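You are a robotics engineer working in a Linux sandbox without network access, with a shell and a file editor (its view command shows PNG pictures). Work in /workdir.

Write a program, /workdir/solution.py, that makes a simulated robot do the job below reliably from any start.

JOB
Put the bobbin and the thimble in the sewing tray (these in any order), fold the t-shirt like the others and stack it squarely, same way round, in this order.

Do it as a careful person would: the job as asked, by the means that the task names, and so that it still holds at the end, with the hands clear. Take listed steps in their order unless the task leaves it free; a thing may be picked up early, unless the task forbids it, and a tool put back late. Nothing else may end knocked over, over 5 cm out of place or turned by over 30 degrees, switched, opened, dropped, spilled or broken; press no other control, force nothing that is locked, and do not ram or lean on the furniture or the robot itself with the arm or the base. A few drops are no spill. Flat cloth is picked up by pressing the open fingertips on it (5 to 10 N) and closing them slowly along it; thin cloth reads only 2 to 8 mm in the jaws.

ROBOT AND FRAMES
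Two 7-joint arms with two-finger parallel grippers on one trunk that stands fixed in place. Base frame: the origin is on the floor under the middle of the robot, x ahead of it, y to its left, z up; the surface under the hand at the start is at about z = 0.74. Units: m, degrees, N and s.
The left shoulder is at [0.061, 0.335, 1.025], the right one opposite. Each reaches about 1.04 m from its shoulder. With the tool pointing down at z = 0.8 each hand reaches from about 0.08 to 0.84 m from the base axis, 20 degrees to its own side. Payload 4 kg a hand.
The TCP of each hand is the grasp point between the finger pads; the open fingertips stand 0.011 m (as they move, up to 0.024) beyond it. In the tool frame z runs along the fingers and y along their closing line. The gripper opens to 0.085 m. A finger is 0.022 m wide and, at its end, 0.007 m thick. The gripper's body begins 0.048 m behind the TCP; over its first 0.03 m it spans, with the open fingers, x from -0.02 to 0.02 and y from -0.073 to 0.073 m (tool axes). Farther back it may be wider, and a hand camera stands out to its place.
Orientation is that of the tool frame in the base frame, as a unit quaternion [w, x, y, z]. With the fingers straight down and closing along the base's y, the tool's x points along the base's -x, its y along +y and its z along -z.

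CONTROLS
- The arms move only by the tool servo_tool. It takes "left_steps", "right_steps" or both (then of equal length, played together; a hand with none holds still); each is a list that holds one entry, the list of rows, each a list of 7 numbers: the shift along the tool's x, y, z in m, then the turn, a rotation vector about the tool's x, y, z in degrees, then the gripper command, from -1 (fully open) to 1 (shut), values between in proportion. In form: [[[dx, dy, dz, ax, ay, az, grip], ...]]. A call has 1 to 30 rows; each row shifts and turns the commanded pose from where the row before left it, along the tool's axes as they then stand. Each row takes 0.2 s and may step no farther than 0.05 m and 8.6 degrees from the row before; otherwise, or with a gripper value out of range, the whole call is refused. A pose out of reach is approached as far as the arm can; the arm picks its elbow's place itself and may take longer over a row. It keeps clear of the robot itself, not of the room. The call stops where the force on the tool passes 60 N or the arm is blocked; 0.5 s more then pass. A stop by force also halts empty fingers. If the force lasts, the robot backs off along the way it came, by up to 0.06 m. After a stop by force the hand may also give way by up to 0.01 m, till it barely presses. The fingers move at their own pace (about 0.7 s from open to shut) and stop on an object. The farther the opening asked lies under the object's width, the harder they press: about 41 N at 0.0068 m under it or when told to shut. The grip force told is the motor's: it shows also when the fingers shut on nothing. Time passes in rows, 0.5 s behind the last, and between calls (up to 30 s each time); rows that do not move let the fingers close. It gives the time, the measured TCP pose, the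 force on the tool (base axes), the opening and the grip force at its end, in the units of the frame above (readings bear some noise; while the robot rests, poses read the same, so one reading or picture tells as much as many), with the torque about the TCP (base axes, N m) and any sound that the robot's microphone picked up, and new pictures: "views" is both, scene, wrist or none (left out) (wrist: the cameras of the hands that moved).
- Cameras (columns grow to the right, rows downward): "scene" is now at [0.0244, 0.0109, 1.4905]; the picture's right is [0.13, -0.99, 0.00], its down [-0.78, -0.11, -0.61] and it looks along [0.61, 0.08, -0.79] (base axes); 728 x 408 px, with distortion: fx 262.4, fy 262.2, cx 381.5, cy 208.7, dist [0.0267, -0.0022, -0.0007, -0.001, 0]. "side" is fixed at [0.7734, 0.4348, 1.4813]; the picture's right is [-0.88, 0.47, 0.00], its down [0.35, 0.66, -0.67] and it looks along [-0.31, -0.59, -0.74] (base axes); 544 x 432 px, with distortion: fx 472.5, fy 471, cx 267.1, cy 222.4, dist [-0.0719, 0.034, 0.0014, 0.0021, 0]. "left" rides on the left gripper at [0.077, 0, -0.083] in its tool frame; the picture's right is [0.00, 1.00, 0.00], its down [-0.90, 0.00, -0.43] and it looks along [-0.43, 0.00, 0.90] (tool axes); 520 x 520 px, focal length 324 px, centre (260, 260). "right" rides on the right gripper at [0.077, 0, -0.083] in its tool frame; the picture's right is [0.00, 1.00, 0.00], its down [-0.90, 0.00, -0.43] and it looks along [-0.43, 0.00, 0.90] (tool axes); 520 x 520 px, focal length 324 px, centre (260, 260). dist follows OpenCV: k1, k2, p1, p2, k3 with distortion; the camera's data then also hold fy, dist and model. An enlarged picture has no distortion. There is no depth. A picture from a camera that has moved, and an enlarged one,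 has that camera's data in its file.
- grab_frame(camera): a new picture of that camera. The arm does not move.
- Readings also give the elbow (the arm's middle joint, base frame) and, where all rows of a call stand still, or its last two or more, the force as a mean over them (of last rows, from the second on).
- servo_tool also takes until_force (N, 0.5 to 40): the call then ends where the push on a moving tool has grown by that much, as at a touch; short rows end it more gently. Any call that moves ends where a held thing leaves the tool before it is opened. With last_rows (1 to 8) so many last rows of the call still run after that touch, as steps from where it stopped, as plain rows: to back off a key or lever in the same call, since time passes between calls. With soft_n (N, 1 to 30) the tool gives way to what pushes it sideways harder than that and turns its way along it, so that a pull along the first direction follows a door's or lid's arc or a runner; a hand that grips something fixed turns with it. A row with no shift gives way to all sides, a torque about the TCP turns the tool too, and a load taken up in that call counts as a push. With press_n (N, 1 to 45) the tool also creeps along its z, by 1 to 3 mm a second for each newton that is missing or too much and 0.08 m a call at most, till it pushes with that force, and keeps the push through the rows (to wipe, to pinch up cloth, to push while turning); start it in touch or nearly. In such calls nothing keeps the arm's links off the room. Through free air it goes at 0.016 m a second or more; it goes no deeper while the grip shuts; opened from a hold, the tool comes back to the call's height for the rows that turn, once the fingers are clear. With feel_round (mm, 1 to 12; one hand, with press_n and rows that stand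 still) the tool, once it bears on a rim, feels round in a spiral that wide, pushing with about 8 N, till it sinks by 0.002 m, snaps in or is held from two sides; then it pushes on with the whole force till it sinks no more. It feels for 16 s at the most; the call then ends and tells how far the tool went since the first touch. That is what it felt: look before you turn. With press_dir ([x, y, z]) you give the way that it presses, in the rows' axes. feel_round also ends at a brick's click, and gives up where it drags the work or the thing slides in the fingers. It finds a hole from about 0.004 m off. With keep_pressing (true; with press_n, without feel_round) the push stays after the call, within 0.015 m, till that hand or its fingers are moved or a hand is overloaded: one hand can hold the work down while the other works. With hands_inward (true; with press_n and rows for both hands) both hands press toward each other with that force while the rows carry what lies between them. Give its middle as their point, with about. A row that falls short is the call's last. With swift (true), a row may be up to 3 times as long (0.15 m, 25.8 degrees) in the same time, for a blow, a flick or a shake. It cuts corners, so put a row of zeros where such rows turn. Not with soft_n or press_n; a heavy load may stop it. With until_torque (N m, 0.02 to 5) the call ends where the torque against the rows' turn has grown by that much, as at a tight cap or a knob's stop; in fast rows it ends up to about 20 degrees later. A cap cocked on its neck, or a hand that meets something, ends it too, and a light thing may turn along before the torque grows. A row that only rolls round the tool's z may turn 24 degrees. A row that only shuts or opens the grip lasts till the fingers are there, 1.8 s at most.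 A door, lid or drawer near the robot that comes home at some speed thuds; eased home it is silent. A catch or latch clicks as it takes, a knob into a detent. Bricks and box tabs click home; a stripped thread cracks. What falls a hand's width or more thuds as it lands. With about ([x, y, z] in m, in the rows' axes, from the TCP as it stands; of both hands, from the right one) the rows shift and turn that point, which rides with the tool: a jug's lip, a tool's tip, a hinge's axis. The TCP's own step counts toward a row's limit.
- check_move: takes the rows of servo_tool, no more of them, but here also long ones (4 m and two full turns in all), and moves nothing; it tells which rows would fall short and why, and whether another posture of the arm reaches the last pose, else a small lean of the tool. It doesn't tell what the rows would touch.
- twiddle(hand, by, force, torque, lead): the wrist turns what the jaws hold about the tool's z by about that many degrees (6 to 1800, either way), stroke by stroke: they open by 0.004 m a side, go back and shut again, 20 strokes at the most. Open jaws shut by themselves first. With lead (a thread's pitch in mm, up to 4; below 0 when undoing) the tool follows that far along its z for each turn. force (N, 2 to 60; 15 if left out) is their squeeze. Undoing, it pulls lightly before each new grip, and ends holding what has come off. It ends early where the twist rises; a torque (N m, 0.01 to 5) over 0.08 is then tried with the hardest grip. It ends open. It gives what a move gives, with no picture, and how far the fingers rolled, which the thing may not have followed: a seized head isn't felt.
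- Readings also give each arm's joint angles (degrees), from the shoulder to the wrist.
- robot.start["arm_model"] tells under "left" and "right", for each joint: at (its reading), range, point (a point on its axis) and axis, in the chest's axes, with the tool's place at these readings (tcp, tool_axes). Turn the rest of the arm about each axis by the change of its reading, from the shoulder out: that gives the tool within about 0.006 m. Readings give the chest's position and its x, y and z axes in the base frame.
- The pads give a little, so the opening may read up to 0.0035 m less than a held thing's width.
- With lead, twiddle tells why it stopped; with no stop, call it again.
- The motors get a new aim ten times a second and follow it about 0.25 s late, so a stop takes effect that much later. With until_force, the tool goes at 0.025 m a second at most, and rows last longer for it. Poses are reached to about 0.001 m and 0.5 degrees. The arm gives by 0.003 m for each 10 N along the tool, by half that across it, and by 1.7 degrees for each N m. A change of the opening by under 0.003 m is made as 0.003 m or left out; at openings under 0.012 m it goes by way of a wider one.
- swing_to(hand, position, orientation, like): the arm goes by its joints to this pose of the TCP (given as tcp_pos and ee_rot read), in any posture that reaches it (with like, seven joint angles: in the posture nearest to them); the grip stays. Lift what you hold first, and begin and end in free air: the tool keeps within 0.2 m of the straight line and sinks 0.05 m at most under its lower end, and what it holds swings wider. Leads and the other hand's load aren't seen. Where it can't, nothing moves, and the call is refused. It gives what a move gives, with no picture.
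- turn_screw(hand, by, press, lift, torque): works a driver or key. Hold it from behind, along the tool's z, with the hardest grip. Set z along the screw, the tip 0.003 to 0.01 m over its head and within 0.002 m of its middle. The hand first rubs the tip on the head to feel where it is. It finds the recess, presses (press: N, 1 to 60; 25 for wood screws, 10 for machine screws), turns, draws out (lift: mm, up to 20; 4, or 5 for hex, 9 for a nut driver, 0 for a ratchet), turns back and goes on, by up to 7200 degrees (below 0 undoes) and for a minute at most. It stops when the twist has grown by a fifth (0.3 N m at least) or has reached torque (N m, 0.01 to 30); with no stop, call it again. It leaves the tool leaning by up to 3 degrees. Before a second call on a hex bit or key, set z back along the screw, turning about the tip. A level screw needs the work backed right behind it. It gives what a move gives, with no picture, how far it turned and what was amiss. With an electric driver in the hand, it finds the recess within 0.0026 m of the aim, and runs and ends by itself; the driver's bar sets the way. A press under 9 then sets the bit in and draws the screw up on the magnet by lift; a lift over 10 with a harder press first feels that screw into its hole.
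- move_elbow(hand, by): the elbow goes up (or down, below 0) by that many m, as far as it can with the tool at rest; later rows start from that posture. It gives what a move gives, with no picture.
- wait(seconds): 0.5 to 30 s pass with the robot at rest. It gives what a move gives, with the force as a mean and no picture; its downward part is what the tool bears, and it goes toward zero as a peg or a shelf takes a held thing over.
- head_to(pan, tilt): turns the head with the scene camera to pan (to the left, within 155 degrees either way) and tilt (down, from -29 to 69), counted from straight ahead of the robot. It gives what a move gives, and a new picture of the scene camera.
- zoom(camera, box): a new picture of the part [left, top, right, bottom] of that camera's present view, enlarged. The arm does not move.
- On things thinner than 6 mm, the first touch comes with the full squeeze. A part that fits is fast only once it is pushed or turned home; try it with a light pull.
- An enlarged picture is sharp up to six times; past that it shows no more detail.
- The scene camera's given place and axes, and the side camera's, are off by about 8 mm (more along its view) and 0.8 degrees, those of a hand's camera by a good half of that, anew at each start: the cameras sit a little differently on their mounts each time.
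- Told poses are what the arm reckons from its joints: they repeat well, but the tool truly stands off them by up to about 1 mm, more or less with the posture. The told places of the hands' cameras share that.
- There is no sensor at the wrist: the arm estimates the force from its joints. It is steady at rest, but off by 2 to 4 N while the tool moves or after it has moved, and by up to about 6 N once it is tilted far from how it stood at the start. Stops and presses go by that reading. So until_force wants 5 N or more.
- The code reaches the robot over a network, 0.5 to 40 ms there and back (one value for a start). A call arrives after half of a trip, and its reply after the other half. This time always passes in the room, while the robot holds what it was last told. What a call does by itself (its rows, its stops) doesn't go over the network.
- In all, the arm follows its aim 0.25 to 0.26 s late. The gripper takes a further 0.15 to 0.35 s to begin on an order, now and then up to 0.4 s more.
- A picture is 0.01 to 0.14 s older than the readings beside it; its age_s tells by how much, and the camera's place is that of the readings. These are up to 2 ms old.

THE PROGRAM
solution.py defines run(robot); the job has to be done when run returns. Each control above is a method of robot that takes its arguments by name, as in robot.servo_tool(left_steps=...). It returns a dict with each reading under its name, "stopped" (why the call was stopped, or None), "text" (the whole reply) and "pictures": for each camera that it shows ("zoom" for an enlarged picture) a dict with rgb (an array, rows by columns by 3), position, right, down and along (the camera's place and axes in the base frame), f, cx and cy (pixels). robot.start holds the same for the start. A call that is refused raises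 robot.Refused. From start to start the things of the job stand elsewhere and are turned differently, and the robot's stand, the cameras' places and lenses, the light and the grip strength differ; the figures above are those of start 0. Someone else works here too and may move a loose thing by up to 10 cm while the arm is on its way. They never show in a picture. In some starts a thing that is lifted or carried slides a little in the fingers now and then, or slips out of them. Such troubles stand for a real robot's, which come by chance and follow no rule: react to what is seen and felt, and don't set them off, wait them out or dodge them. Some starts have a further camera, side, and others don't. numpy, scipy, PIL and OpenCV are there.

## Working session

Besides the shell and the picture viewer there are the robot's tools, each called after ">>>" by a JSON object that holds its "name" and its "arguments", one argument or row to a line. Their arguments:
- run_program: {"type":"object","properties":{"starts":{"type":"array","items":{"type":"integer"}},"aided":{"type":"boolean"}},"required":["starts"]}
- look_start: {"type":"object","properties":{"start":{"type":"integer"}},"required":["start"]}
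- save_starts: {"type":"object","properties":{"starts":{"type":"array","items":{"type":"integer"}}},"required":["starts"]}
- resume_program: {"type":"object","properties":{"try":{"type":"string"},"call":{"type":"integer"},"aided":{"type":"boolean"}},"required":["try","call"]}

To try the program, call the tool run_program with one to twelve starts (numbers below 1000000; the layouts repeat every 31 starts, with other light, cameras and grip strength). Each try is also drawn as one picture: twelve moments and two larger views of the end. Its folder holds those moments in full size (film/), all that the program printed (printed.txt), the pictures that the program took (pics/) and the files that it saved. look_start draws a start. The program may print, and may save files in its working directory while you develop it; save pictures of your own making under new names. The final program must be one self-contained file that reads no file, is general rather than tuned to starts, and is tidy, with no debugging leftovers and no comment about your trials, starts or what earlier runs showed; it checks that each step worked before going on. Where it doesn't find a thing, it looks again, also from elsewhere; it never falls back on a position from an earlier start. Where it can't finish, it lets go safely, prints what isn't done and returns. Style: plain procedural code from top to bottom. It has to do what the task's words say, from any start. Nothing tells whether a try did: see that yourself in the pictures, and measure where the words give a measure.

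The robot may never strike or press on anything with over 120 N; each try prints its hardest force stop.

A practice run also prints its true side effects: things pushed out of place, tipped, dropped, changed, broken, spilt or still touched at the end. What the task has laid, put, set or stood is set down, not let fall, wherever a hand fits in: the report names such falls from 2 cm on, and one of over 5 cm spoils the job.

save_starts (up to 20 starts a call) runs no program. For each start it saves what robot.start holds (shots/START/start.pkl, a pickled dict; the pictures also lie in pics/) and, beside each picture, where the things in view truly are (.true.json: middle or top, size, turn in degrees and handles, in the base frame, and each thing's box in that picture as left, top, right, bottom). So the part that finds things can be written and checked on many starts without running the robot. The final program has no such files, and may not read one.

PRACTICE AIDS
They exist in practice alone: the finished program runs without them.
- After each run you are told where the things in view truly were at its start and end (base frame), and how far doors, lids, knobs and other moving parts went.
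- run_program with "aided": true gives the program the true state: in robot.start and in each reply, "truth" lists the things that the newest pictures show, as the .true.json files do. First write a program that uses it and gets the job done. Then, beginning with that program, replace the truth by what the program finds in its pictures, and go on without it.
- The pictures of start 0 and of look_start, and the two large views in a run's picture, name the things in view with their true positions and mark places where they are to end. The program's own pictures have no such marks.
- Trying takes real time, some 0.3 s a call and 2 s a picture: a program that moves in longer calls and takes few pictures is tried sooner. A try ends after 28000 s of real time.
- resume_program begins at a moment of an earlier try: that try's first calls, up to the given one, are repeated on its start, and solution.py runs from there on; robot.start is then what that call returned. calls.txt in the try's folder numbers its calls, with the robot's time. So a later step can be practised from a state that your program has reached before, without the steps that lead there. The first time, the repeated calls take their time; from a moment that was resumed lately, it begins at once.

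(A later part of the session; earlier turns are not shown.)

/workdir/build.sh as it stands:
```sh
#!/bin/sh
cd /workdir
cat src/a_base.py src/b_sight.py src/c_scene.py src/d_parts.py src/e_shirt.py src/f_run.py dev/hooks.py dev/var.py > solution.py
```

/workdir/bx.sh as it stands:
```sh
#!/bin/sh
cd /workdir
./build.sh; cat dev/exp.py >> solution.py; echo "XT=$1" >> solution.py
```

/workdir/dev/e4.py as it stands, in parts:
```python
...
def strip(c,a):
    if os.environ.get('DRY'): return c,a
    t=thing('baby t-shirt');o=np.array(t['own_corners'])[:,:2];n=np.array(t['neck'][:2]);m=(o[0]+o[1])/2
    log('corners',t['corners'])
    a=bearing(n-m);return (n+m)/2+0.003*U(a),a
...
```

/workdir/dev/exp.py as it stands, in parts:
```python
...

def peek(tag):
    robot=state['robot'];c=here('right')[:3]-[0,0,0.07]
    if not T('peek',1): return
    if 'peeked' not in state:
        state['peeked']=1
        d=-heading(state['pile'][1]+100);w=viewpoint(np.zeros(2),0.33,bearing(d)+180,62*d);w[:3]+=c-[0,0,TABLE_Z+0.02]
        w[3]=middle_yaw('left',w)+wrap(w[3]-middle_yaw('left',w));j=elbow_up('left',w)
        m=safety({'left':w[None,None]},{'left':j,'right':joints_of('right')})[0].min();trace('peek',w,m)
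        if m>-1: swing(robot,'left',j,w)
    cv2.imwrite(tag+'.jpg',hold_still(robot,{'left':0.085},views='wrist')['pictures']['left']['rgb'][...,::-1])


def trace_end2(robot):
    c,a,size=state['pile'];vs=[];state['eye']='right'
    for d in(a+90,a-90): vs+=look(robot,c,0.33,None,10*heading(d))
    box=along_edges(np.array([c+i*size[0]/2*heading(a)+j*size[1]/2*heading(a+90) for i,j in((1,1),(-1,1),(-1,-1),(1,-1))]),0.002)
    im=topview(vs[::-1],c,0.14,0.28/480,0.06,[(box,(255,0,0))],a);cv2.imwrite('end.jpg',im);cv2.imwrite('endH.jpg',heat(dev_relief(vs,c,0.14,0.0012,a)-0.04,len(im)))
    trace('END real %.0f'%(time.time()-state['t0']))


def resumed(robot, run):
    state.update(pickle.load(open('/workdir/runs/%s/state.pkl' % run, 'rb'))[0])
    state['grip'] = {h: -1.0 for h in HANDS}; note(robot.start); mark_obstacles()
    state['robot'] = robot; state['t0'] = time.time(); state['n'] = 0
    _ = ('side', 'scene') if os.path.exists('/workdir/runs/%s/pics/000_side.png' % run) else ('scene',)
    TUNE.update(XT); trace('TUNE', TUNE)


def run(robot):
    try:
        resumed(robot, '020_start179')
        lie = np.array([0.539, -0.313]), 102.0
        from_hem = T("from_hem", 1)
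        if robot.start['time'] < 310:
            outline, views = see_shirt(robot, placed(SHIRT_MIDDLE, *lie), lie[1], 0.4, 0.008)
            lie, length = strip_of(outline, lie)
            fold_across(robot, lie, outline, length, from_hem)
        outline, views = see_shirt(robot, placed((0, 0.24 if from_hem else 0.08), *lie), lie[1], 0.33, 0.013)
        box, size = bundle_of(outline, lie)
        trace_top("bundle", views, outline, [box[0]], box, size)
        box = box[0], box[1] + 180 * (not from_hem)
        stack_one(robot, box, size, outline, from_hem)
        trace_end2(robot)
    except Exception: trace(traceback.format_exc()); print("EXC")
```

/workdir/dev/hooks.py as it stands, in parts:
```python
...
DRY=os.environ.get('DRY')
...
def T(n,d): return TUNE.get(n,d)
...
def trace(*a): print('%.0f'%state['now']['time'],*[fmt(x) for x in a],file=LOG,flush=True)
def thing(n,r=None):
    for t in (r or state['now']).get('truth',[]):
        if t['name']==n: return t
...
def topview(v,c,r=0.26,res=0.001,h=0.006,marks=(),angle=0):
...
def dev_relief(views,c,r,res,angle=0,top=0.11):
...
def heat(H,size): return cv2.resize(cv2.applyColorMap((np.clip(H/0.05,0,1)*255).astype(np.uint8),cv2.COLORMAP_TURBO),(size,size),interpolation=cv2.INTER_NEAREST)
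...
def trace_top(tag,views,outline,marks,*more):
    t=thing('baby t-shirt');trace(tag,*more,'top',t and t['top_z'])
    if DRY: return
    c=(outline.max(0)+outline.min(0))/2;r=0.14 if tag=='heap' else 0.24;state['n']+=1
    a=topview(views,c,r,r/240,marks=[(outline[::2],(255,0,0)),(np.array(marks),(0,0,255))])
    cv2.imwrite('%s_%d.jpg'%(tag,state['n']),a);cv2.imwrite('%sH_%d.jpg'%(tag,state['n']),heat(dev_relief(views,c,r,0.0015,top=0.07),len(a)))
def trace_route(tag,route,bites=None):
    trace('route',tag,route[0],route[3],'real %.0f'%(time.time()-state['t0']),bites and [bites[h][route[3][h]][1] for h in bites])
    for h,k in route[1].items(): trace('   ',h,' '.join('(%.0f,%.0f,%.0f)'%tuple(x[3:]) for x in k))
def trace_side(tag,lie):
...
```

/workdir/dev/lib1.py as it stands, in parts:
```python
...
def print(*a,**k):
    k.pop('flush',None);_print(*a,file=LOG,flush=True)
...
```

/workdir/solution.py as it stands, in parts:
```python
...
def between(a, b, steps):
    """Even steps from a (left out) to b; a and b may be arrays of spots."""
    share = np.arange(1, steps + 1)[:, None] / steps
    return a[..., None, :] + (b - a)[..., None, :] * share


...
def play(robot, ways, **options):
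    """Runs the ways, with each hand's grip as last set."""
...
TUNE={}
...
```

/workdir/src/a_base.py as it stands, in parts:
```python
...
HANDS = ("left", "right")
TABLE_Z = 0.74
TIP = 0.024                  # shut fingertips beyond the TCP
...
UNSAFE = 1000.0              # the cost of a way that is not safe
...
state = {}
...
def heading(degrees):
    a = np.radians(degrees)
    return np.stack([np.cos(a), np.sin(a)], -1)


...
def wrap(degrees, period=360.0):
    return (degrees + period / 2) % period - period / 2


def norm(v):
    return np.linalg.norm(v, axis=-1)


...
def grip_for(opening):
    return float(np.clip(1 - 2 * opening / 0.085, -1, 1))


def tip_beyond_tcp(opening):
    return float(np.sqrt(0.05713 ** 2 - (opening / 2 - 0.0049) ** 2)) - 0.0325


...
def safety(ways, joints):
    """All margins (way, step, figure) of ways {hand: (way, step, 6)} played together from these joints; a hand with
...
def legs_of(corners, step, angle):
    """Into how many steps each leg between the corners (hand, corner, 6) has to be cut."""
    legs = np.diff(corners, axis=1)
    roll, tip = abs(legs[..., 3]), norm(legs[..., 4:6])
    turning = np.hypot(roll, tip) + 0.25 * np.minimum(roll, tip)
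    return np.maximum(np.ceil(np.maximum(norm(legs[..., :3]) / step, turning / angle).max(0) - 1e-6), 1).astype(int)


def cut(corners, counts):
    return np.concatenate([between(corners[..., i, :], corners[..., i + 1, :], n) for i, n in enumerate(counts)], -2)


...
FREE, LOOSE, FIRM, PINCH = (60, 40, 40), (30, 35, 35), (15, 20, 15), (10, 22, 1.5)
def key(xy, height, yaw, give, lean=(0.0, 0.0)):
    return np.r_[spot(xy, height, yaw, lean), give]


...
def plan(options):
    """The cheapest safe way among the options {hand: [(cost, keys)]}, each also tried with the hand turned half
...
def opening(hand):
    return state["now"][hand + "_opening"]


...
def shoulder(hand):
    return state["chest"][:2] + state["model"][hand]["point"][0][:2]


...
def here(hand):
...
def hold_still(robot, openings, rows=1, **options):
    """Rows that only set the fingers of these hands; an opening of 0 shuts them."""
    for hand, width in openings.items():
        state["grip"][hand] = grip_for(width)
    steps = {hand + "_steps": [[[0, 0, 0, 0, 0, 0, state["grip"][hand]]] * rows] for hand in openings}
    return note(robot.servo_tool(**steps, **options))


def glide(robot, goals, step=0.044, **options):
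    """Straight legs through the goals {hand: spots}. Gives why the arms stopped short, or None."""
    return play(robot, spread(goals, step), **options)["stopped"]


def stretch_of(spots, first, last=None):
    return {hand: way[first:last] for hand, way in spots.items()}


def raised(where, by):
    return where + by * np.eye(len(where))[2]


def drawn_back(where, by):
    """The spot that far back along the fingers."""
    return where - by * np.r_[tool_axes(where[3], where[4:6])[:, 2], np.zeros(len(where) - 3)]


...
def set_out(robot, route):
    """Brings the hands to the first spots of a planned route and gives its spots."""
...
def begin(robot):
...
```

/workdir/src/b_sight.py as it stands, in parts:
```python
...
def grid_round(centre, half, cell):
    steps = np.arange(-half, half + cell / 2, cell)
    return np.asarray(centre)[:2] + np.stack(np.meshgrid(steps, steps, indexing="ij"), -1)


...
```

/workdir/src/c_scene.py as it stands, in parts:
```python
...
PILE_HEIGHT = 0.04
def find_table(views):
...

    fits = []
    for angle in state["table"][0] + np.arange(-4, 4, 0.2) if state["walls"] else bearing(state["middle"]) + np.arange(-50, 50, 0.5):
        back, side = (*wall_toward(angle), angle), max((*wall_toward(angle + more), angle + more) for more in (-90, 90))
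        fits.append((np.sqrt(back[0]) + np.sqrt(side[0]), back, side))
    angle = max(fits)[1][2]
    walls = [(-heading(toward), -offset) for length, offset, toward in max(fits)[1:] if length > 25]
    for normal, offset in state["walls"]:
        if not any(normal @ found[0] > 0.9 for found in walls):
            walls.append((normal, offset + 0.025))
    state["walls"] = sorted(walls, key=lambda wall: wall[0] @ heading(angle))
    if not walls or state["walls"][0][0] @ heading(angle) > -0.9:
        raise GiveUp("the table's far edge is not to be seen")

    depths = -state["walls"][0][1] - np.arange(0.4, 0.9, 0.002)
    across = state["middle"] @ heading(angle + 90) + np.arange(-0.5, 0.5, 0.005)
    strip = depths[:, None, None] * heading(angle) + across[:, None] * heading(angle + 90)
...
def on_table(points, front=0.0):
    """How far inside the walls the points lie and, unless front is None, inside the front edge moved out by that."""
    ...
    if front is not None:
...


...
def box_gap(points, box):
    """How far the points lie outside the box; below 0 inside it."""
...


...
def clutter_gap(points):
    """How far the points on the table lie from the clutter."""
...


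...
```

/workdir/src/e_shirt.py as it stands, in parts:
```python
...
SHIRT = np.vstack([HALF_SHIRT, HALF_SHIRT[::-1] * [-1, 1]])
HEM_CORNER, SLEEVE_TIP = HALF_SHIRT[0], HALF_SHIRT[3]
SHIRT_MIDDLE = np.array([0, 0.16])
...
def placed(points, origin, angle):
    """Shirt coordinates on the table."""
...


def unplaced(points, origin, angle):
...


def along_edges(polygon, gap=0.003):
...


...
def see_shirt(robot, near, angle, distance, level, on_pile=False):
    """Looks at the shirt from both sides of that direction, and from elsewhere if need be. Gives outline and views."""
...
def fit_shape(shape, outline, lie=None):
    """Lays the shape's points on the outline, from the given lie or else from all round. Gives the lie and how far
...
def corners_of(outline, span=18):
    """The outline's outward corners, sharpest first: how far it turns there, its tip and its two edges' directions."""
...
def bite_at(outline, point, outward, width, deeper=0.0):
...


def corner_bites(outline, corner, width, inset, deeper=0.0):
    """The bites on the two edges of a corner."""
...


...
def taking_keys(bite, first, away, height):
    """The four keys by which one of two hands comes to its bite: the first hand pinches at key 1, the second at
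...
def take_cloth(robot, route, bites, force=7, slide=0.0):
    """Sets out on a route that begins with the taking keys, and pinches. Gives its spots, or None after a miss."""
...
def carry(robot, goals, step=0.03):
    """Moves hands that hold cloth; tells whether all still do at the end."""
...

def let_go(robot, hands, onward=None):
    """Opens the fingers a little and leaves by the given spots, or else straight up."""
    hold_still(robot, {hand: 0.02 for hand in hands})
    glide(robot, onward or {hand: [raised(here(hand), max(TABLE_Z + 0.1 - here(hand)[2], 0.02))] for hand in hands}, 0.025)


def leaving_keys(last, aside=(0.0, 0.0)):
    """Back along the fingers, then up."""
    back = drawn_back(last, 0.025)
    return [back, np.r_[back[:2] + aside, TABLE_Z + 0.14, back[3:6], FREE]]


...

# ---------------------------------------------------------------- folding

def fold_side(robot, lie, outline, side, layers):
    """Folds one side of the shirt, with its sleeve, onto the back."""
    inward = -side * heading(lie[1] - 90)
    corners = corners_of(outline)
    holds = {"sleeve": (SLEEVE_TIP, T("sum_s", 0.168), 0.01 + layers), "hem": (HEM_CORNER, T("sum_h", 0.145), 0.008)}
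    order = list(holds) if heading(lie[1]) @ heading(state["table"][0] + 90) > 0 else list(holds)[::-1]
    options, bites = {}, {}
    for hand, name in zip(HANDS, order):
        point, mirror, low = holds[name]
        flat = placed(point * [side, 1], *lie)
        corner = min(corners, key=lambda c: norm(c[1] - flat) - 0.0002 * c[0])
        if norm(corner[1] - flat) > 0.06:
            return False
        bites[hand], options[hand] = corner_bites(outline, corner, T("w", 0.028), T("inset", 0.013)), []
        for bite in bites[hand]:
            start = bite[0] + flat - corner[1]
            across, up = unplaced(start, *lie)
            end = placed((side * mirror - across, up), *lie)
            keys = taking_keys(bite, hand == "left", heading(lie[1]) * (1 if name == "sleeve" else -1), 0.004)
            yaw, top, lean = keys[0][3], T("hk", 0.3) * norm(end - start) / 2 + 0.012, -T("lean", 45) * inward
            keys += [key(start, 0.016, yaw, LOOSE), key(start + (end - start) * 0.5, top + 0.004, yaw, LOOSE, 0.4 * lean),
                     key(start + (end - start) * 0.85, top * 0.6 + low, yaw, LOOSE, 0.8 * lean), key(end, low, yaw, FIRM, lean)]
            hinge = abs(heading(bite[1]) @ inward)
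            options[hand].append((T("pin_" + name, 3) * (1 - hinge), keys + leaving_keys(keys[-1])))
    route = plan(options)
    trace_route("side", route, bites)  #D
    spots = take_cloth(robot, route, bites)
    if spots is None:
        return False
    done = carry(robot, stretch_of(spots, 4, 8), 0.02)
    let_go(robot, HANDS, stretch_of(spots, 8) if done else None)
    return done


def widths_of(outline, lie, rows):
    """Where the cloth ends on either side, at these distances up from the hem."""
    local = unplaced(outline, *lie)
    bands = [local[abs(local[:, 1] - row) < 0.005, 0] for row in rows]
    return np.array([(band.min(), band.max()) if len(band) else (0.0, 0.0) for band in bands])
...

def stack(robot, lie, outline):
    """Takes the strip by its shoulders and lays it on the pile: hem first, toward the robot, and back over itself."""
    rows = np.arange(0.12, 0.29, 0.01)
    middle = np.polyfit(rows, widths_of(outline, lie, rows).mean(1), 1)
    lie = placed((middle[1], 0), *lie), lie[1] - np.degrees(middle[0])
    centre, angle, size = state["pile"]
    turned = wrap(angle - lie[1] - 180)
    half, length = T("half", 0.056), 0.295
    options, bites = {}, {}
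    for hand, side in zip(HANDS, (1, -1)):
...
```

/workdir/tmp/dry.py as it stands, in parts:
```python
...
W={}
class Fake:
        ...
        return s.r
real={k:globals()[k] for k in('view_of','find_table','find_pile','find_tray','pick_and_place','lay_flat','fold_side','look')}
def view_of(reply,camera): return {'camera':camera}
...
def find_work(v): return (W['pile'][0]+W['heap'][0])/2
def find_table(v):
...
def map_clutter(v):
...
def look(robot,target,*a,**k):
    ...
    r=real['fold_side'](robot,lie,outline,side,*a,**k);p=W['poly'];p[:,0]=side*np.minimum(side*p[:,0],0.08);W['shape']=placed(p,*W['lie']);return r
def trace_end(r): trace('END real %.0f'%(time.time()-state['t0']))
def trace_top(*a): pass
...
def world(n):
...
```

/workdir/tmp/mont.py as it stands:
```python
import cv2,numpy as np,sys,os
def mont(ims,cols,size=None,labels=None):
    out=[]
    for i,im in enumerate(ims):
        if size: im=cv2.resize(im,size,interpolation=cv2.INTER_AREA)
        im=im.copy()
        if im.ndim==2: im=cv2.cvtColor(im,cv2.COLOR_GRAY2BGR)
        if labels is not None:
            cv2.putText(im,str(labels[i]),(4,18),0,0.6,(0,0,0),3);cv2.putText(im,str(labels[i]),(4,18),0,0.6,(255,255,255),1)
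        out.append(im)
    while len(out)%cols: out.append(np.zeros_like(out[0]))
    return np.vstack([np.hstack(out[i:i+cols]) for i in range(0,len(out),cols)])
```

```bash
cd /workdir; grep -hv "carry None\|bundle" runs/026*/log.txt | cut -c1-220 ; python3 tmp/x.py 026 'p4,p0,p1,p2,p3,p5,p6,end' 400 4
```

```text
355 TUNE {'scoop': 55, 'w3': 0.04, 'lean3': 68, 'take': 0.025, 'end': 0.03, 'open3': 0.02, 'pat': 12}
364 route stack1 20.83 {'right': 0} real 7 None
364     right (-167,-14,52) (-167,-14,52) (-167,-13,54) (-163,8,25) (-169,7,-4) (-152,6,1) (-119,3,5) (-87,1,5) (-86,6,5) (-85,30,12) (-84,31,6) (-84,25,6) (-85,25,6) (-91,33,6)
374 touch [   0.506   -0.164    0.76  -167.504  -14.083   52.162] [   0.495   -0.122    0.761 -166.703  -12.594   53.53 ]
377 scooped 0.0061
384 peek [  0.645  -0.21    0.916 104.     17.66  -70.832] 0.546
410 pat 0.7793
416 pat 0.7919
423 pat 0.7779
429 pat 0.7905
435 pat 0.7771
441 pat 0.7894
459 END real 409
```

View /workdir/tmp/a.png

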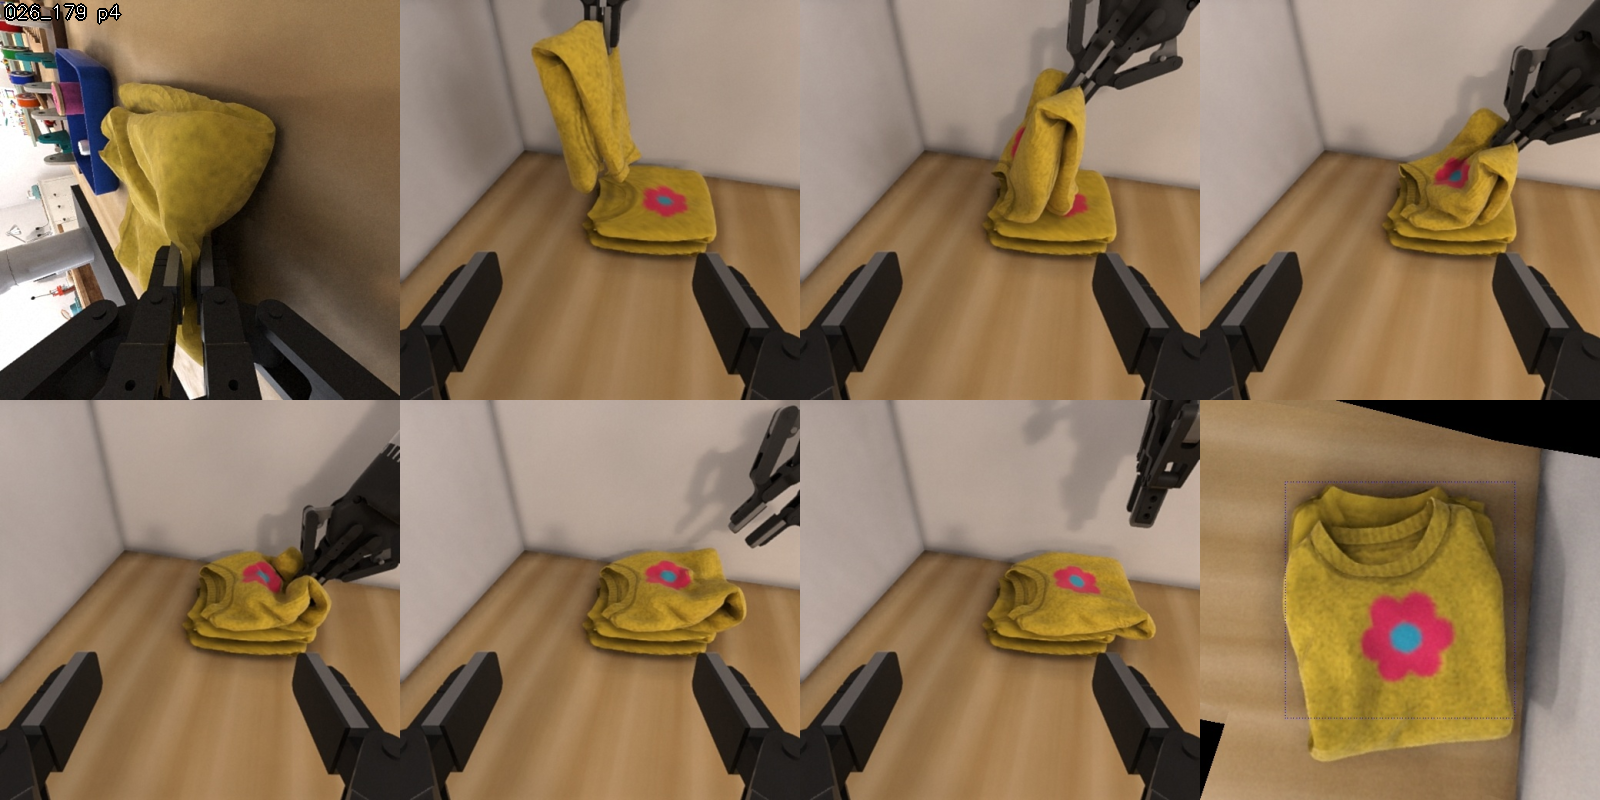

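```bash
cd /workdir && python3 - <<'E'
s=open('src/e_shirt.py').read()
a=s.index('# ---------------------------------------------------------------- folding')
s=s[:a].rstrip('\n')+'\n'
open('src/e_shirt.py','w').write(s)
open('src/e_zfold.py','w').write('''

# ---------------------------------------------------------------- folding

def pat(robot, pats, height):
    """Presses the cloth down to that height with the open fingertips. Each pat is a place, the direction of the line
    through both fingers and their opening."""
    routes = []
    for hand in sorted(HANDS, key=lambda h: norm(pats[0][0] - shoulder(h))):
        keys = [key(place, height + up, direction + 90, give) for place, direction, _ in pats
                for up, give in ((0.045, FIRM), (0, PINCH), (0.045, FIRM))]
        routes.append(plan({hand: [(0, [raised(keys[0], 0.05)] + keys + [raised(keys[-1], 0.05)])]}))
        if routes[-1][0] < 10:
            break
    route = min(routes, key=lambda route: route[0])
    trace("pat", route[0], route[3])  #D
    if route[0] >= UNSAFE:
        return
    (hand, way), = set_out(robot, route).items()
    for i, (_, _, width) in enumerate(pats):
        above, down, up = way[3 * i + 1:3 * i + 4]
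        down[2] += tip_beyond_tcp(width) - TIP + 0.011 * np.sin(np.radians(norm(down[4:])))
        state["grip"][hand] = grip_for(width)
        glide(robot, {hand: [above, raised(down, 0.015)]}, 0.02)
        glide(robot, {hand: [raised(down, -0.004)]}, 0.005, until_force=T("patn", 9))
        glide(robot, {hand: [up]})
    glide(robot, {hand: way[-1:]})


def fold_side(robot, lie, outline, side, layers):
    """Folds one side of the shirt, with its sleeve, onto the back."""
    inward = -side * heading(lie[1] - 90)
    corners = corners_of(outline)
    holds = {"left": (SLEEVE_TIP, T("sum_s", 0.168), 0.01 + layers), "right": (HEM_CORNER, T("sum_h", 0.145), 0.008)}
    options, bites = {}, {}
    for hand, (point, mirror, low) in holds.items():
        flat = placed(point * [side, 1], *lie)
        corner = min(corners, key=lambda c: norm(c[1] - flat) - 0.0002 * c[0])
        if norm(corner[1] - flat) > 0.06:
            return False
        bites[hand], options[hand] = corner_bites(outline, corner, T("w", 0.028), T("inset", 0.013)), []
        for bite in bites[hand]:
            start = bite[0] + flat - corner[1]
            across, up = unplaced(start, *lie)
            end = placed((side * mirror - across, up), *lie)
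            keys = taking_keys(bite, hand == "left", heading(lie[1]) * (1 if hand == "left" else -1), 0.004)
            yaw, top, lean = keys[0][3], T("hk", 0.3) * norm(end - start) / 2 + 0.012, -T("lean", 45) * inward
            keys += [key(start, 0.016, yaw, LOOSE), key(start + (end - start) * 0.5, top + 0.004, yaw, LOOSE, 0.4 * lean),
                     key(start + (end - start) * 0.85, top * 0.6 + low, yaw, LOOSE, 0.8 * lean), key(end, low, yaw, FIRM, lean)]
            hinge = abs(heading(bite[1]) @ inward)
            options[hand].append((T("pin_" + hand, 3) * (1 - hinge), keys + leaving_keys(keys[-1], T("comb", 0.03) * inward)))
    route = plan(options)
    trace_route("side", route, bites)  #D
    spots = take_cloth(robot, route, bites)
    if spots is None:
        return False
    done = carry(robot, stretch_of(spots, 4, 8), 0.02)
    let_go(robot, HANDS, stretch_of(spots, 8) if done else None)
    return done


def widths_of(outline, lie, rows):
    """Where the cloth ends on either side, at these distances up from the hem."""
    local = unplaced(outline, *lie)
    bands = [local[abs(local[:, 1] - row) < 0.005, 0] for row in rows]
    return np.array([(band.min(), band.max()) if len(band) else (0.0, 0.0) for band in bands])


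def squared_up(outline, lie):
    """The lie that runs up the middle of a folded piece from its lower end, and the piece's length and width."""
    ups = unplaced(outline, *lie)[:, 1]
    rows = np.arange(ups.min() + 0.03, ups.max() - 0.035, 0.005)
    widths = widths_of(outline, lie, rows)
    slope, offset = np.polyfit(rows, widths.mean(1), 1)
    lie = placed((offset, 0), *lie), lie[1] - np.degrees(slope)
    local = unplaced(outline, *lie)
    ends = local[abs(abs(local[:, 0]) - 0.04) < 0.018, 1]
    low, high = np.median(ends[ends < rows.mean()]), np.percentile(ends[ends > rows.mean()], 75)
    return (placed((0, low), *lie), lie[1]), high - low, np.diff(widths).mean()


def fold_sides(robot, lie, outline):
    """Folds the flat shirt to a strip. Gives its lie and outline."""
    rim = along_edges(SHIRT)
    for side, layers in ((-1, 0.0), (1, 0.007)):
        fold_side(robot, lie, outline, side, layers)
        if T("sidepat", 0): pat(robot, [(placed((side * 0.062, up), *lie), lie[1], 0.05) for up in (0.04, 0.14, 0.25)[:T("sidepat", 0)]], 0.003)
        outline, views = see_shirt(robot, placed(SHIRT_MIDDLE, *lie), lie[1], 0.4, 0.006)
        rim = rim[side * rim[:, 0] < 0.055]
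        lie, misses = fit_shape(rim, outline, lie)
        widths = widths_of(outline, lie, np.arange(0.02, 0.3, 0.045))
        trace_top("side%d" % side, views, outline, placed(rim, *lie), (lie, misses.mean(), widths.T))  #D
    return lie, outline


def fold_hem(robot, lie, outline):
    """Folds the strip's lower half up over its upper half."""
    lie, length, width = squared_up(outline, lie)
    up = heading(lie[1])
    options, bites = {}, {}
    for hand, side in zip(HANDS, (-1, 1)):
        edge = abs(widths_of(outline, lie, [0.02])[0, (side + 1) // 2])
        bites[hand] = [bite_at(outline, placed((side * across, along), *lie), lie[1] + 180 + side * turned, T("w2", 0.03))
                       for across, along, turned in ((edge - 0.021, 0, 0), (edge - 0.012, 0.004, 40), (edge, 0.014, 90))]
        options[hand] = []
        for cost, bite in zip(T("hemcost", (0, 3, 6)), bites[hand]):
            keys = taking_keys(bite, hand == "left", side * heading(lie[1] - 90), 0.008)
            across, along = unplaced(bite[0], *lie)
            start, end = bite[0], placed((across, length - T("short", 0.033) - along), *lie)
            yaw, lean = keys[0][3], -35 * up
            keys += [key(start + (end - start) * share, height, yaw, LOOSE, part * lean)
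                     for share, height, part in ((0.2, 0.068, 0), (0.5, 0.11, 0.3), (0.82, 0.08, 0.8), (1, 0.026, 1))]
            options[hand].append((cost, keys + leaving_keys(keys[-1], 0.02 * up)))
    route = plan(options)
    trace_route("hem", route, bites)  #D
    spots = take_cloth(robot, route, bites, 7, T("slide2", 0.0))
    if spots is None:
        return False
    done = carry(robot, stretch_of(spots, 4, 8), 0.025)
    let_go(robot, HANDS, stretch_of(spots, 8) if done else None)
    return done


# ---------------------------------------------------------------- stacking

def plan_stacking(hand, lie, length):
    """A way that slides one finger under the fold, lifts the shirt by it and lays it, turned over, on the pile."""
    centre, angle, size = state["pile"]
    up, forward = heading(lie[1]), heading(angle)
    yaw, turned = lie[1] + 90, wrap(angle - lie[1] - 180)
    under, tilt = T("under", 0.03), T("scoop", 55)
    held = under + 0.011
    hang = length - held + 0.015
    ahead, above = 0.025 * np.cos(np.radians(tilt)), 0.027 * np.sin(np.radians(tilt)) - 0.001
    keys = [key(lie[0] + (along + ahead) * up, height + above, yaw, give, tilt * up)
            for along, height, give in ((-0.03, 0.08, FIRM), (-0.012, 0.006, (3, 3, 2)), (under, 0, (3, 3, 2)))]
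    over = lie[0] + (length - 0.03) * up
    land, end, low = size[0] / 2 + T("land", 0.012), held - length / 2 + T("end", 0.0), T("low3", 0.028)
    keys += [key(lie[0] + (held + 0.025) * up, 0.085, yaw, LOOSE, tilt / 2 * up), key(over, hang + 0.015, yaw, LOOSE)]
    keys += [key(over + (centre + land * forward - over) * share, hang + 0.075, yaw + turned * share, FREE) for share in (0.2, 0.6)]
    lay = [(land, hang + 0.03, 0), (land - 0.005, hang - 0.005, 0.1)]
    lay += [(land + (end - land) * np.sin(a), low + (hang - 0.005 - low) * np.cos(a) ** 1.2, a / 1.57) for a in np.radians([30, 60, 90])]
    keys += [key(centre + along * forward, PILE_HEIGHT + height, yaw + turned, (4, 8, 25), part * T("lean3", 45) * forward) for along, height, part in lay]
    return plan({hand: [(0, keys + leaving_keys(keys[-1], -T("comb3", 0.04) * forward))]})


def stack(robot, lie, length):
    """Takes the folded shirt by its fold and lays it on the pile, front up."""
    route = plan_stacking("right", lie, length)
    trace_route("stack", route)  #D
    (hand, way), = set_out(robot, route).items()
    state["grip"][hand] = grip_for(0.04)
    glide(robot, {hand: way[1:2]}, 0.02)
    glide(robot, {hand: [raised(here(hand), -0.014)]}, 0.002, until_force=5)
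    way[2, 2] = here(hand)[2] + 0.001
    glide(robot, {hand: way[2:3]}, 0.01)
    hold_still(robot, {hand: 0})
    trace("scooped", opening(hand), way[2])  #D
    done = opening(hand) > 0.003 and carry(robot, {hand: way[3:8]})
    if done:
        hold_still(robot, {hand: 0}, 3)
        done = carry(robot, {hand: way[8:12]}, 0.02)
    let_go(robot, [hand], {hand: way[12:]} if done else None, T("open3", 0.03))
    return done


def smooth(robot):
    """Pats the shirt on the pile flat, from its middle to its fold."""
    centre, angle, _ = state["pile"]
    pat(robot, [(centre + along * heading(angle), angle + 90, width) for along, width in T("pats", ((0.0, 0.08), (-0.035, 0.03), (-0.035, 0.085), (-0.062, 0.03), (-0.062, 0.085)))], PILE_HEIGHT + 0.002)
''')
s=open('src/e_shirt.py').read()
s=s.replace('''def let_go(robot, hands, onward=None):''','''def let_go(robot, hands, onward=None, width=0.02):''').replace("hold_still(robot, {hand: 0.02 for hand in hands})","hold_still(robot, {hand: width for hand in hands})")
s=s.replace('''def leaving_keys(last, aside=(0.0, 0.0)):
    """Back along the fingers, then up."""
    back = drawn_back(last, 0.025)
    return [back, np.r_[back[:2] + aside, TABLE_Z + 0.14, back[3:6], FREE]]
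''','''def leaving_keys(last, comb=None):
    """Back along the fingers or else low along the level vector comb, to lay the pinched edge down; then up."""
    back = drawn_back(last, 0.025) if comb is None else raised(last, T("combup", 0.01)) + np.r_[comb, np.zeros(7)]
    return [back, np.r_[back[:2], back[2] + 0.11, back[3:6], FREE]]
''')
open('src/e_shirt.py','w').write(s)
s=open('src/f_run.py').read()
s=s.replace('''        stack(robot, lie, outline)
''','''        fold_hem(robot, lie, outline)
        outline, views = see_shirt(robot, placed((0, 0.24), *lie), lie[1], 0.33, 0.013)
        lie, length, width = squared_up(outline, lie)
        trace_top("bundle", views, outline, [lie[0]], lie, length, width)  #D
        stack(robot, lie, length)
        trace_end(robot, "pre")  #D
        smooth(robot)
''')
open('src/f_run.py','w').write(s)
s=open('src/c_scene.py').read()
s=s.replace('''        if not any(normal @ found[0] > 0.9 for found in walls):''','''        if not any(abs(normal @ found[0]) > 0.9 for found in walls):''')
open('src/c_scene.py','w').write(s)
s=open('dev/hooks.py').read()
a=s.index('def trace_end')
s=s[:a]+'''def trace_end(robot,tag='end'):
    c,a,size=state['pile'];vs=[]
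    for d in(a+90,a-90): vs+=look(robot,c,0.33,None,10*heading(d),'right')
    t=thing('baby t-shirt');trace('END',t and {k:t[k] for k in t if k in('corners','top_z','neck')},'real %.0f'%(time.time()-state['t0']))
    if DRY: return
    box=along_edges(np.array([c+i*size[0]/2*heading(a)+j*size[1]/2*heading(a+90) for i,j in((1,1),(-1,1),(-1,-1),(1,-1))]),0.002)
    im=topview(vs[::-1],c,0.14,0.28/480,0.06,[(box,(255,0,0))],a);cv2.imwrite(tag+'.jpg',im);cv2.imwrite(tag+'H.jpg',heat(dev_relief(vs,c,0.14,0.0012,a)-0.04,len(im)))
'''
s=s.replace("r=0.14 if tag=='heap' else 0.24","r=0.14 if tag in('heap','bundle') else 0.24").replace("a=topview(views,c,r,r/240,marks=[(outline[::2],(255,0,0)),(np.array(marks),(0,0,255))])","a=topview(views,c,r,r/240,marks=[(outline[::2],(255,0,0)),(np.array(marks),(0,0,255))])")
open('dev/hooks.py','w').write(s)
s=open('build.sh').read().replace('src/e_shirt.py','src/e_shirt.py src/e_zfold.py');open('build.sh','w').write(s)
s=open('tmp/dry.py').read()
s=s.replace("'fold_side','look')","'fold_side','look','fold_hem')").replace("def trace_end(r):","""def fold_hem(robot,lie,outline):
    r=real['fold_hem'](robot,lie,outline);p=W['poly'];p[:,1]=np.maximum(p[:,1],0.15);W['shape']=placed(p,*W['lie']);return r
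def trace_end(r,tag=''):""")
open('tmp/dry.py','w').write(s)
E
sed -i '/trace_side("hang", lie)/d' src/e_shirt.py
./build.sh; (python3 tmp/dry.py 24 10 6 8 28 12 23 16 22 4 9 27 30 14 15 > tmp/d1.txt 2>&1 &) ; python3 tmp/dry.py 0 1 2 3 5 7 11 13 17 18 19 20 21 25 26 29 > tmp/d2.txt 2>&1; sleep 20
cat > tmp/dsum.py <<'E'
import re,sys
for f in sys.argv[1:]:
  for blk in open(f).read().split('=====')[1:]:
    n=blk.split()[0];r=re.findall(r'route (\w+) (\S+) (\{.*?\})',blk)
    print(n,' '.join('%s %.0f%s'%(a,float(b),''.join(re.findall(r'\d',c)) .join('[]') if a=='hem' else '') for a,b,c in r),'pat',[round(float(x)) for x in re.findall(r' pat (\S+)',blk)],{k:blk.count(k) for k in('LIMIT','ARMSGAP','SHORT','NOLOOK','GIVEUP','Traceback','tight') if k in blk})
E
python3 tmp/dsum.py tmp/d1.txt tmp/d2.txt
```

```text
24 lay 4 side 1 side 8 hem 6[01] stack 3 pat [0] {'tight': 1}
10 lay 9 side 14 side 12 hem 7[10] stack 5 pat [0] {}
6 lay 9 side 9 side 3 hem 15[20] stack 3 pat [0] {}
8 lay 13 side 19 side 11 hem 13[00] stack 2 pat [0] {}
28 lay 5 side 8 side 18 hem 4[10] stack 14 pat [0] {}
12 lay 8 side 11 side 9 hem 13[00] stack 2 pat [0] {'ARMSGAP': 4}
23 lay 12 side 19 side 10 hem 25[20] stack 1150 pat [] {'GIVEUP': 1}
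16 lay 10 side 13 side 7 hem 25[20] stack 1065 pat [] {'GIVEUP': 1}
22 lay 12 side 12 side 7 hem 21[20] stack 1052 pat [] {'LIMIT': 6, 'GIVEUP': 1, 'tight': 2}
4 lay 1018 lay 14 side 17 side 8 hem 37[10] stack 3 pat [0] {}
9 lay 6 side 6 side 6 hem 9[01] stack 2 pat [0] {}
27 lay 7 side 10 side 7 hem 9[00] stack 7 pat [0] {'tight': 2}
30 lay 1020 lay 14 side 28 side 12 hem 21[10] stack 4 pat [0] {'tight': 1}
14 lay 1089 lay 1063 lay 1161 lay 1057 pat [] {'NOLOOK': 1, 'GIVEUP': 1}
15 lay 8 side 15 side 6 hem 18[20] stack 1029 pat [] {'GIVEUP': 1, 'tight': 1}
0 lay 10 side 11 side 6 hem 12[00] stack 3 pat [0] {}
1 lay 7 side 9 side 4 hem 14[20] pat [] {'GIVEUP': 1, 'tight': 2}
2 lay 2 side 1 side 9 hem 5[00] stack 23 pat [0] {'ARMSGAP': 1, 'tight': 1}
3 lay 2 side 1 side 8 hem 5[00] stack 19 pat [0] {'LIMIT': 5, 'tight': 1}
5 lay 3 side 4 side 10 hem 4[10] stack 1079 pat [] {'GIVEUP': 1}
7 lay 7 side 14 side 7 hem 18[20] stack 1091 pat [] {'GIVEUP': 1, 'tight': 2}
11 lay 5 side 2 side 6 hem 19[00] stack 10 pat [0] {'tight': 1}
13 lay 5 side 3 side 6 hem 9[00] stack 3887 pat [] {'GIVEUP': 1}
17 lay 4 side 3 side 4 hem 10[20] stack 3 pat [0] {'ARMSGAP': 1, 'tight': 2}
18 lay 2 side 3 side 7 hem 13[00] stack 1130 pat [] {'GIVEUP': 1, 'tight': 1}
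19 lay 3 side 2 side 10 hem 4[10] stack 1022 pat [] {'GIVEUP': 1, 'tight': 1}
20 lay 6 side 4 side 2 hem 14[20] stack 5 pat [0] {'tight': 2}
21 lay 6 side 3 side 6 hem 18[00] stack 6 pat [0] {'tight': 1}
25 lay 1018 lay 11 side 22 side 13 hem 21[20] stack 1130 pat [] {'GIVEUP': 1, 'tight': 2}
26 lay 9 side 9 side 4 hem 17[20] stack 12 pat [0] {'tight': 2}
29 lay 6 side 2 side 6 hem 13[00] stack 9 pat [0] {'tight': 1}
```

```bash
cd /workdir && python3 - <<'E'
s=open('dev/hooks.py').read()
s=s.replace("    for h,k in route[1].items(): trace(","""    if route[0]>=UNSAFE or DRY and route[0]>15:
        hs=list(route[1]);c=np.array([route[1][h] for h in hs]);n=legs_of(c,0.05,12);w=cut(c,n);f=safety({h:w[i][None] for i,h in enumerate(hs)},{**{h:state['rest'][h][1] for h in HANDS},**route[2]})[0][0]
        nm=[h[0]+'.'+x for h in hs for x in['reach']+['J%d'%j for j in range(1,8)]+['table','back','side'][:1+len(state['walls'])]+['clutter']];nm+=['arms']*99;leg=np.repeat(np.arange(1,len(n)+1),n)
        trace('worst',sorted({nm[j]:'%s %.1f@%d'%(nm[j],f[:,j].min(),leg[f[:,j].argmin()]) for j in np.argsort(-f.min(0)) if f[:,j].min()<0.2}.values()))
    for h,k in route[1].items(): trace(""")
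open('dev/hooks.py','w').write(s)
E
./build.sh; (python3 tmp/dry.py 23 16 22 15 1 5 14 > tmp/d1.txt 2>&1 &) ; python3 tmp/dry.py 7 13 18 19 25 2 3 > tmp/d2.txt 2>&1; sleep 8; cat tmp/d1.txt tmp/d2.txt | grep -A1 "=====\|route stack\|lay 1[01]..\|tight.*-0.0[4-9]" | grep "=====\|worst\|tight" | cut -c1-200; grep -h "bundle\|lies" tmp/d1.txt | cut -c1-100; grep -A3 "route stack" tmp/d2.txt | head -8 | cut -c1-250
```

```text
===== 23
171 worst (r.reach -1.8@1)
===== 16
161 worst (r.J6 -0.3@1 r.reach -0.5@1)
===== 22
167 worst (r.J6 0.1@1 r.reach -0.4@1)
===== 15
166 worst (r.reach -0.7@1)
===== 1
140 tight travel -0.05208 ((right [ -6.   5.  -0. 101.   0.  73.   0.]) (left [ 34.  71.  -8.  27. -16.  57.  16.]) (right [16. 63. -0. 30.  3. 72. 44.]))
===== 5
171 worst (r.J4 -0.0@1 r.J6 -2.3@8 r.J7 -6.6@13 r.side -3.3@1)
===== 14
55 worst (r.J6 -0.5@6 r.reach -2.9@6)
55 worst (r.J6 -0.1@6 r.reach -2.1@6)
55 worst (r.J6 -1.0@6 r.J7 -0.1@7 r.reach -4.5@6)
55 worst (r.J6 -0.3@6 r.reach -1.1@7)
===== 7
167 worst (r.reach -1.2@1)
===== 13
166 worst (r.J4 -3.5@12 r.J6 -12.3@11 r.J7 -6.1@10 r.side -29.6@11)
===== 18
166 worst (r.J6 -1.4@1 r.side -3.8@1)
===== 19
166 worst (r.side -1.0@12)
===== 25
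62 worst (r.reach -0.4@6)
165 worst (r.reach -1.5@1)
===== 2
168 worst (r.side 0.0@1)
===== 3
165 worst (r.J6 -24.0@7 r.J7 -17.4@7 r.side -17.3@11)
58 lies (2.498 [ 0.822 -0.225] 135 0.02897 -0.008341)
52 lies (1.601 [ 0.773 -0.378] 130 0.0252 0.005273)
55 lies (1.828 [ 0.774 -0.33 ] 130 0.01572 0.02562)
54 lies (1.855 [ 0.761 -0.298] 125 0.01418 0.001917)
54 lies (1.033 [ 0.746 -0.22 ] 135 0.02633 0.006239)
60 lies (1.461 [ 0.363 -0.298] 70 0.01395 -0.003816)
49 lies (2.805 [0.549 0.297] 115.7 0.015 0.08051)
167 route stack 1091 {'right': 0} real 15 None
167 worst (r.reach -1.2@1)
167     right (-317,-11,46) (-317,-22,45) (-316,-26,44) (-315,-17,21) (-315,0,0) (-303,-0,0) (-279,0,0) (-255,1,0) (-255,8,2) (-255,16,4) (-255,19,5) (-255,22,5) (-255,22,5) (-257,36,5)
Not done: the work is out of the arms' safe reach
--
166 route stack 3887 {'right': 0} real 24 None
166 worst (r.J4 -3.5@12 r.J6 -12.3@11 r.J7 -6.1@10 r.side -29.6@11)
166     right (-195,14,53) (-195,14,53) (-195,14,53) (-200,9,27) (-204,-1,2) (-173,0,-1) (-122,1,-0) (-73,1,0) (-73,5,1) (-73,15,5) (-73,31,9) (-73,44,13) (-73,44,13) (-74,43,15)
```

```bash
cd /workdir && cat > tmp/t20.py <<'E'
import sys;sys.argv=sys.argv[:1]
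exec(open('/workdir/tmp/dry.py').read())
def trace(*a): pass
for n in range(31):
    world(n);state.clear();begin(Fake(n));state['middle']=find_work(0);find_table(0);state['tray']=W['tray'];state['pile']=W['pile'];map_clutter(0)
    angle=state['table'][0];centres=grid_round(state["middle"],0.45,0.01).reshape(-1,2);centres=centres[on_table(centres)>0.15]
    rim=along_edges(SHIRT,0.015)-SHIRT_MIDDLE;o=[]
    for a in angle+np.array([70,80,90,100,110,120,130]):
        points=placed(rim,centres[:,None],a)
        room=np.minimum.reduce([on_table(points,0.015),on_table(points,None)-0.04,clutter_gap(points),box_gap(points,state["tray"]),box_gap(points,state["pile"])]).min(1)
        wr=norm(centres-0.3*heading(a)-shoulder('right'));far=norm(placed(SLEEVE_TIP-SHIRT_MIDDLE,centres,a)-shoulder('left'))
        r=np.where((wr<0.71)&(far<0.93),room,-1);i=(np.minimum(r,0.03)-0.02*far).argmax();o.append('%4.0f/%.2f'%(r[i]*1000,far[i]) if r[i]>-0.03 else '    -    ')
    print('%2d'%n,'f%.2f'%state['table'][1],*o,'tray',state['tray'][0].round(2),'%.0f'%state['tray'][1])
E
python3 tmp/t20.py 2>&1 | grep -v ^table
```

```text
 0 f0.40   31/0.87   16/0.83   24/0.83   29/0.88   25/0.80   11/0.73  -21/0.65 tray [0.63 0.14] 0
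 1 f0.30   13/0.93   13/0.91   14/0.69   32/0.87   29/0.81    6/0.73   -2/0.58 tray [0.53 0.14] 0
 2 f0.20   13/0.84   20/0.81   28/0.80   24/0.77   22/0.76   20/0.70    9/0.65 tray [0.43 0.14] 0
 3 f0.20   11/0.84   19/0.82   22/0.80   21/0.78   21/0.76   22/0.70    5/0.64 tray [0.43 0.14] 0
 4 f0.40    7/0.87    8/0.87   10/0.80    8/0.76    3/0.73   -0/0.71  -21/0.65 tray [0.63 0.09] 0
 5 f0.25   14/0.74    9/0.72   13/0.66    9/0.62    8/0.65    1/0.56   -2/0.56 tray [0.48 0.09] 0
 6 f0.40   28/0.91   19/0.89   24/0.88   29/0.86   28/0.83    6/0.77  -26/0.62 tray [0.63 0.04] 0
 7 f0.35    8/0.83    9/0.82   11/0.76    9/0.77    4/0.69    0/0.67   -5/0.59 tray [0.58 0.09] 0
 8 f0.45    6/0.92    9/0.89   15/0.87    9/0.83    7/0.80     -         -     tray [0.68 0.04] 0
 9 f0.35   19/0.80   30/0.81   35/0.80   30/0.78   22/0.73   13/0.69    8/0.66 tray [0.58 0.14] 0
10 f0.35   25/0.88   26/0.86   26/0.84   19/0.81   18/0.78    9/0.73    5/0.69 tray [ 0.53 -0.16] 96
11 f0.30    8/0.74    9/0.70   15/0.68   20/0.87    8/0.63   -0/0.60   -0/0.58 tray [0.53 0.14] 0
12 f0.40    8/0.89    9/0.84   15/0.82    9/0.78    8/0.75   -3/0.71  -24/0.66 tray [0.63 0.04] 0
13 f0.20   32/0.76   33/0.74   33/0.74   27/0.77   30/0.73   30/0.69   31/0.64 tray [0.3  0.02] 178
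14 f0.48     -         -         -         -         -         -         -     tray [0.47 0.38] -43
15 f0.40   -5/0.75   -5/0.75   14/0.92   24/0.91   10/0.84   -1/0.76  -25/0.62 tray [0.49 0.01] 69
16 f0.35    7/0.86    9/0.82   15/0.79    9/0.75    7/0.72    4/0.69   -5/0.59 tray [ 0.58 -0.01] 0
17 f0.30   15/0.76   10/0.74   14/0.69   10/0.71   13/0.68   15/0.65    6/0.60 tray [0.53 0.14] 0
18 f0.30   12/0.70   28/0.92   32/0.89   34/0.87   29/0.81    9/0.61    3/0.57 tray [0.46 0.06] -146
19 f0.25   33/0.87   31/0.81   30/0.73   31/0.77   30/0.77   34/0.74   24/0.67 tray [0.48 0.09] 0
20 f0.25   16/0.91   15/0.89   10/0.66   31/0.84   35/0.79   30/0.75   12/0.68 tray [0.48 0.09] 0
21 f0.25    7/0.73    9/0.72   11/0.66   17/0.85   21/0.82    8/0.73   -3/0.55 tray [0.48 0.09] 0
22 f0.40    7/0.89    9/0.88   13/0.82    7/0.78    8/0.75   -5/0.68  -26/0.66 tray [0.63 0.04] 0
23 f0.40   -5/0.74   -5/0.73    3/0.92    3/0.89   -4/0.72   -5/0.68  -25/0.62 tray [0.51 0.07] -19
24 f0.25   29/0.76   20/0.74   27/0.73   30/0.71   29/0.68   22/0.64   16/0.59 tray [0.48 0.09] 0
25 f0.40    8/0.85    9/0.81   15/0.79    9/0.75    8/0.72   -4/0.70  -26/0.65 tray [0.63 0.14] 0
26 f0.30   10/0.92   12/0.91   21/0.89   31/0.87   26/0.80   11/0.73   -3/0.59 tray [0.53 0.14] 0
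27 f0.40    6/0.86   13/0.93   12/0.79    8/0.75    4/0.72   -5/0.67  -25/0.66 tray [0.63 0.14] 0
28 f0.25   20/0.81    8/0.77   11/0.70   13/0.89    5/0.63    1/0.61   -2/0.58 tray [ 0.48 -0.01] 0
29 f0.30    8/0.74   19/0.93   15/0.69    9/0.65    8/0.63    2/0.60   -1/0.59 tray [0.53 0.14] 0
30 f0.40   19/0.93   13/0.92    7/0.92   -1/0.89   -5/0.72   -4/0.68  -26/0.62 tray [0.52 0.06] -86
```

```bash
cd /workdir && python3 - <<'E'
s=open('src/e_zfold.py').read()
s=s.replace('''def plan_stacking(''','''def slide_bundle(robot, lie, length, goal):
    """Presses two fingertips on the folded shirt and slides it to the goal, another lie."""
    start, end = placed((0, length / 2), *lie), placed((0, length / 2), *goal)
    yaw, turned = lie[1] + T("syaw", 90), wrap(goal[1] - lie[1])
    low = TIP - tip_beyond_tcp(0.085)
    keys = [key(start, 0.12, yaw, FIRM), key(start, 0.008 - low, yaw, PINCH), key(end, 0.008 - low, yaw + turned, PINCH), key(end, 0.12, yaw + turned, FIRM)]
    (hand, way), = set_out(robot, plan({"right": [(0, keys)]})).items()
    state["grip"][hand] = grip_for(0.085)
    glide(robot, {hand: [raised(way[1], 0.02)]})
    glide(robot, {hand: [raised(way[1], -0.008)]}, 0.005, until_force=6)
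    way[2, 2] = here(hand)[2]
    play(robot, {hand: between(here(hand), way[2], 16)}, press_n=T("sforce", 6))
    glide(robot, {hand: way[3:]})


def plan_stacking(''')
s=s.replace('''    keys += [key(centre + along * forward, PILE_HEIGHT + height, yaw + turned, (4, 8, 25), part * T("lean3", 45) * forward) for along, height, part in lay]
    return plan({hand: [(0, keys + leaving_keys(keys[-1], -T("comb3", 0.04) * forward))]})
''','''    routes = []
    for lean in T("lean3", (45, 28, 10)):
        laying = [key(centre + along * forward, PILE_HEIGHT + height, yaw + turned, (3, 5, 20), part * lean * forward) for along, height, part in lay]
        routes.append(plan({hand: [((45 - lean) / 10, keys + laying + leaving_keys(laying[-1], -T("comb3", 0.04) * forward))]}))
        if routes[-1][0] < 8:
            break
    return min(routes, key=lambda route: route[0])
''')
open('src/e_zfold.py','w').write(s)
s=open('dev/exp.py').read()
a=s.index('def peek');b=s.index('def trace_end2');c=s.index('def resumed');d=s.index('def run')
s='\n'+s[a:b]+s[c:d]+'''def run(robot):
    try:
        resumed(robot, '020_start179')
        lie = np.array([0.505, -0.16]), 104.0
        def see(lie):
            outline, views = see_shirt(robot, placed((0, 0.085), *lie), lie[1], 0.33, 0.013)
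            lie, length, width = squared_up(outline, lie)
            trace_top("bundle", views, outline, [lie[0]], lie, length, width)
            return lie, length
        lie, length = see(lie)
        for turned, shift, t in ((35, (0.0, -0.04), {}), (-40, (-0.03, 0.0), {'syaw': 0})):
            TUNE.update(t)
            goal = placed((0, length / 2), *lie) + shift - length / 2 * heading(lie[1] + turned), lie[1] + turned
            slide_bundle(robot, lie, length, goal); trace('goal', goal)
            lie, length = see(goal)
        stack(robot, lie, length)
        trace_end(robot, 'pre')
        smooth(robot)
        trace_end(robot)
    except Exception: trace(traceback.format_exc()); print("EXC")
'''
open('dev/exp.py','w').write(s)
E
./bx.sh "{'lean3':(10,)}"; python3 -m py_compile solution.py
```

```text
(no output)
```

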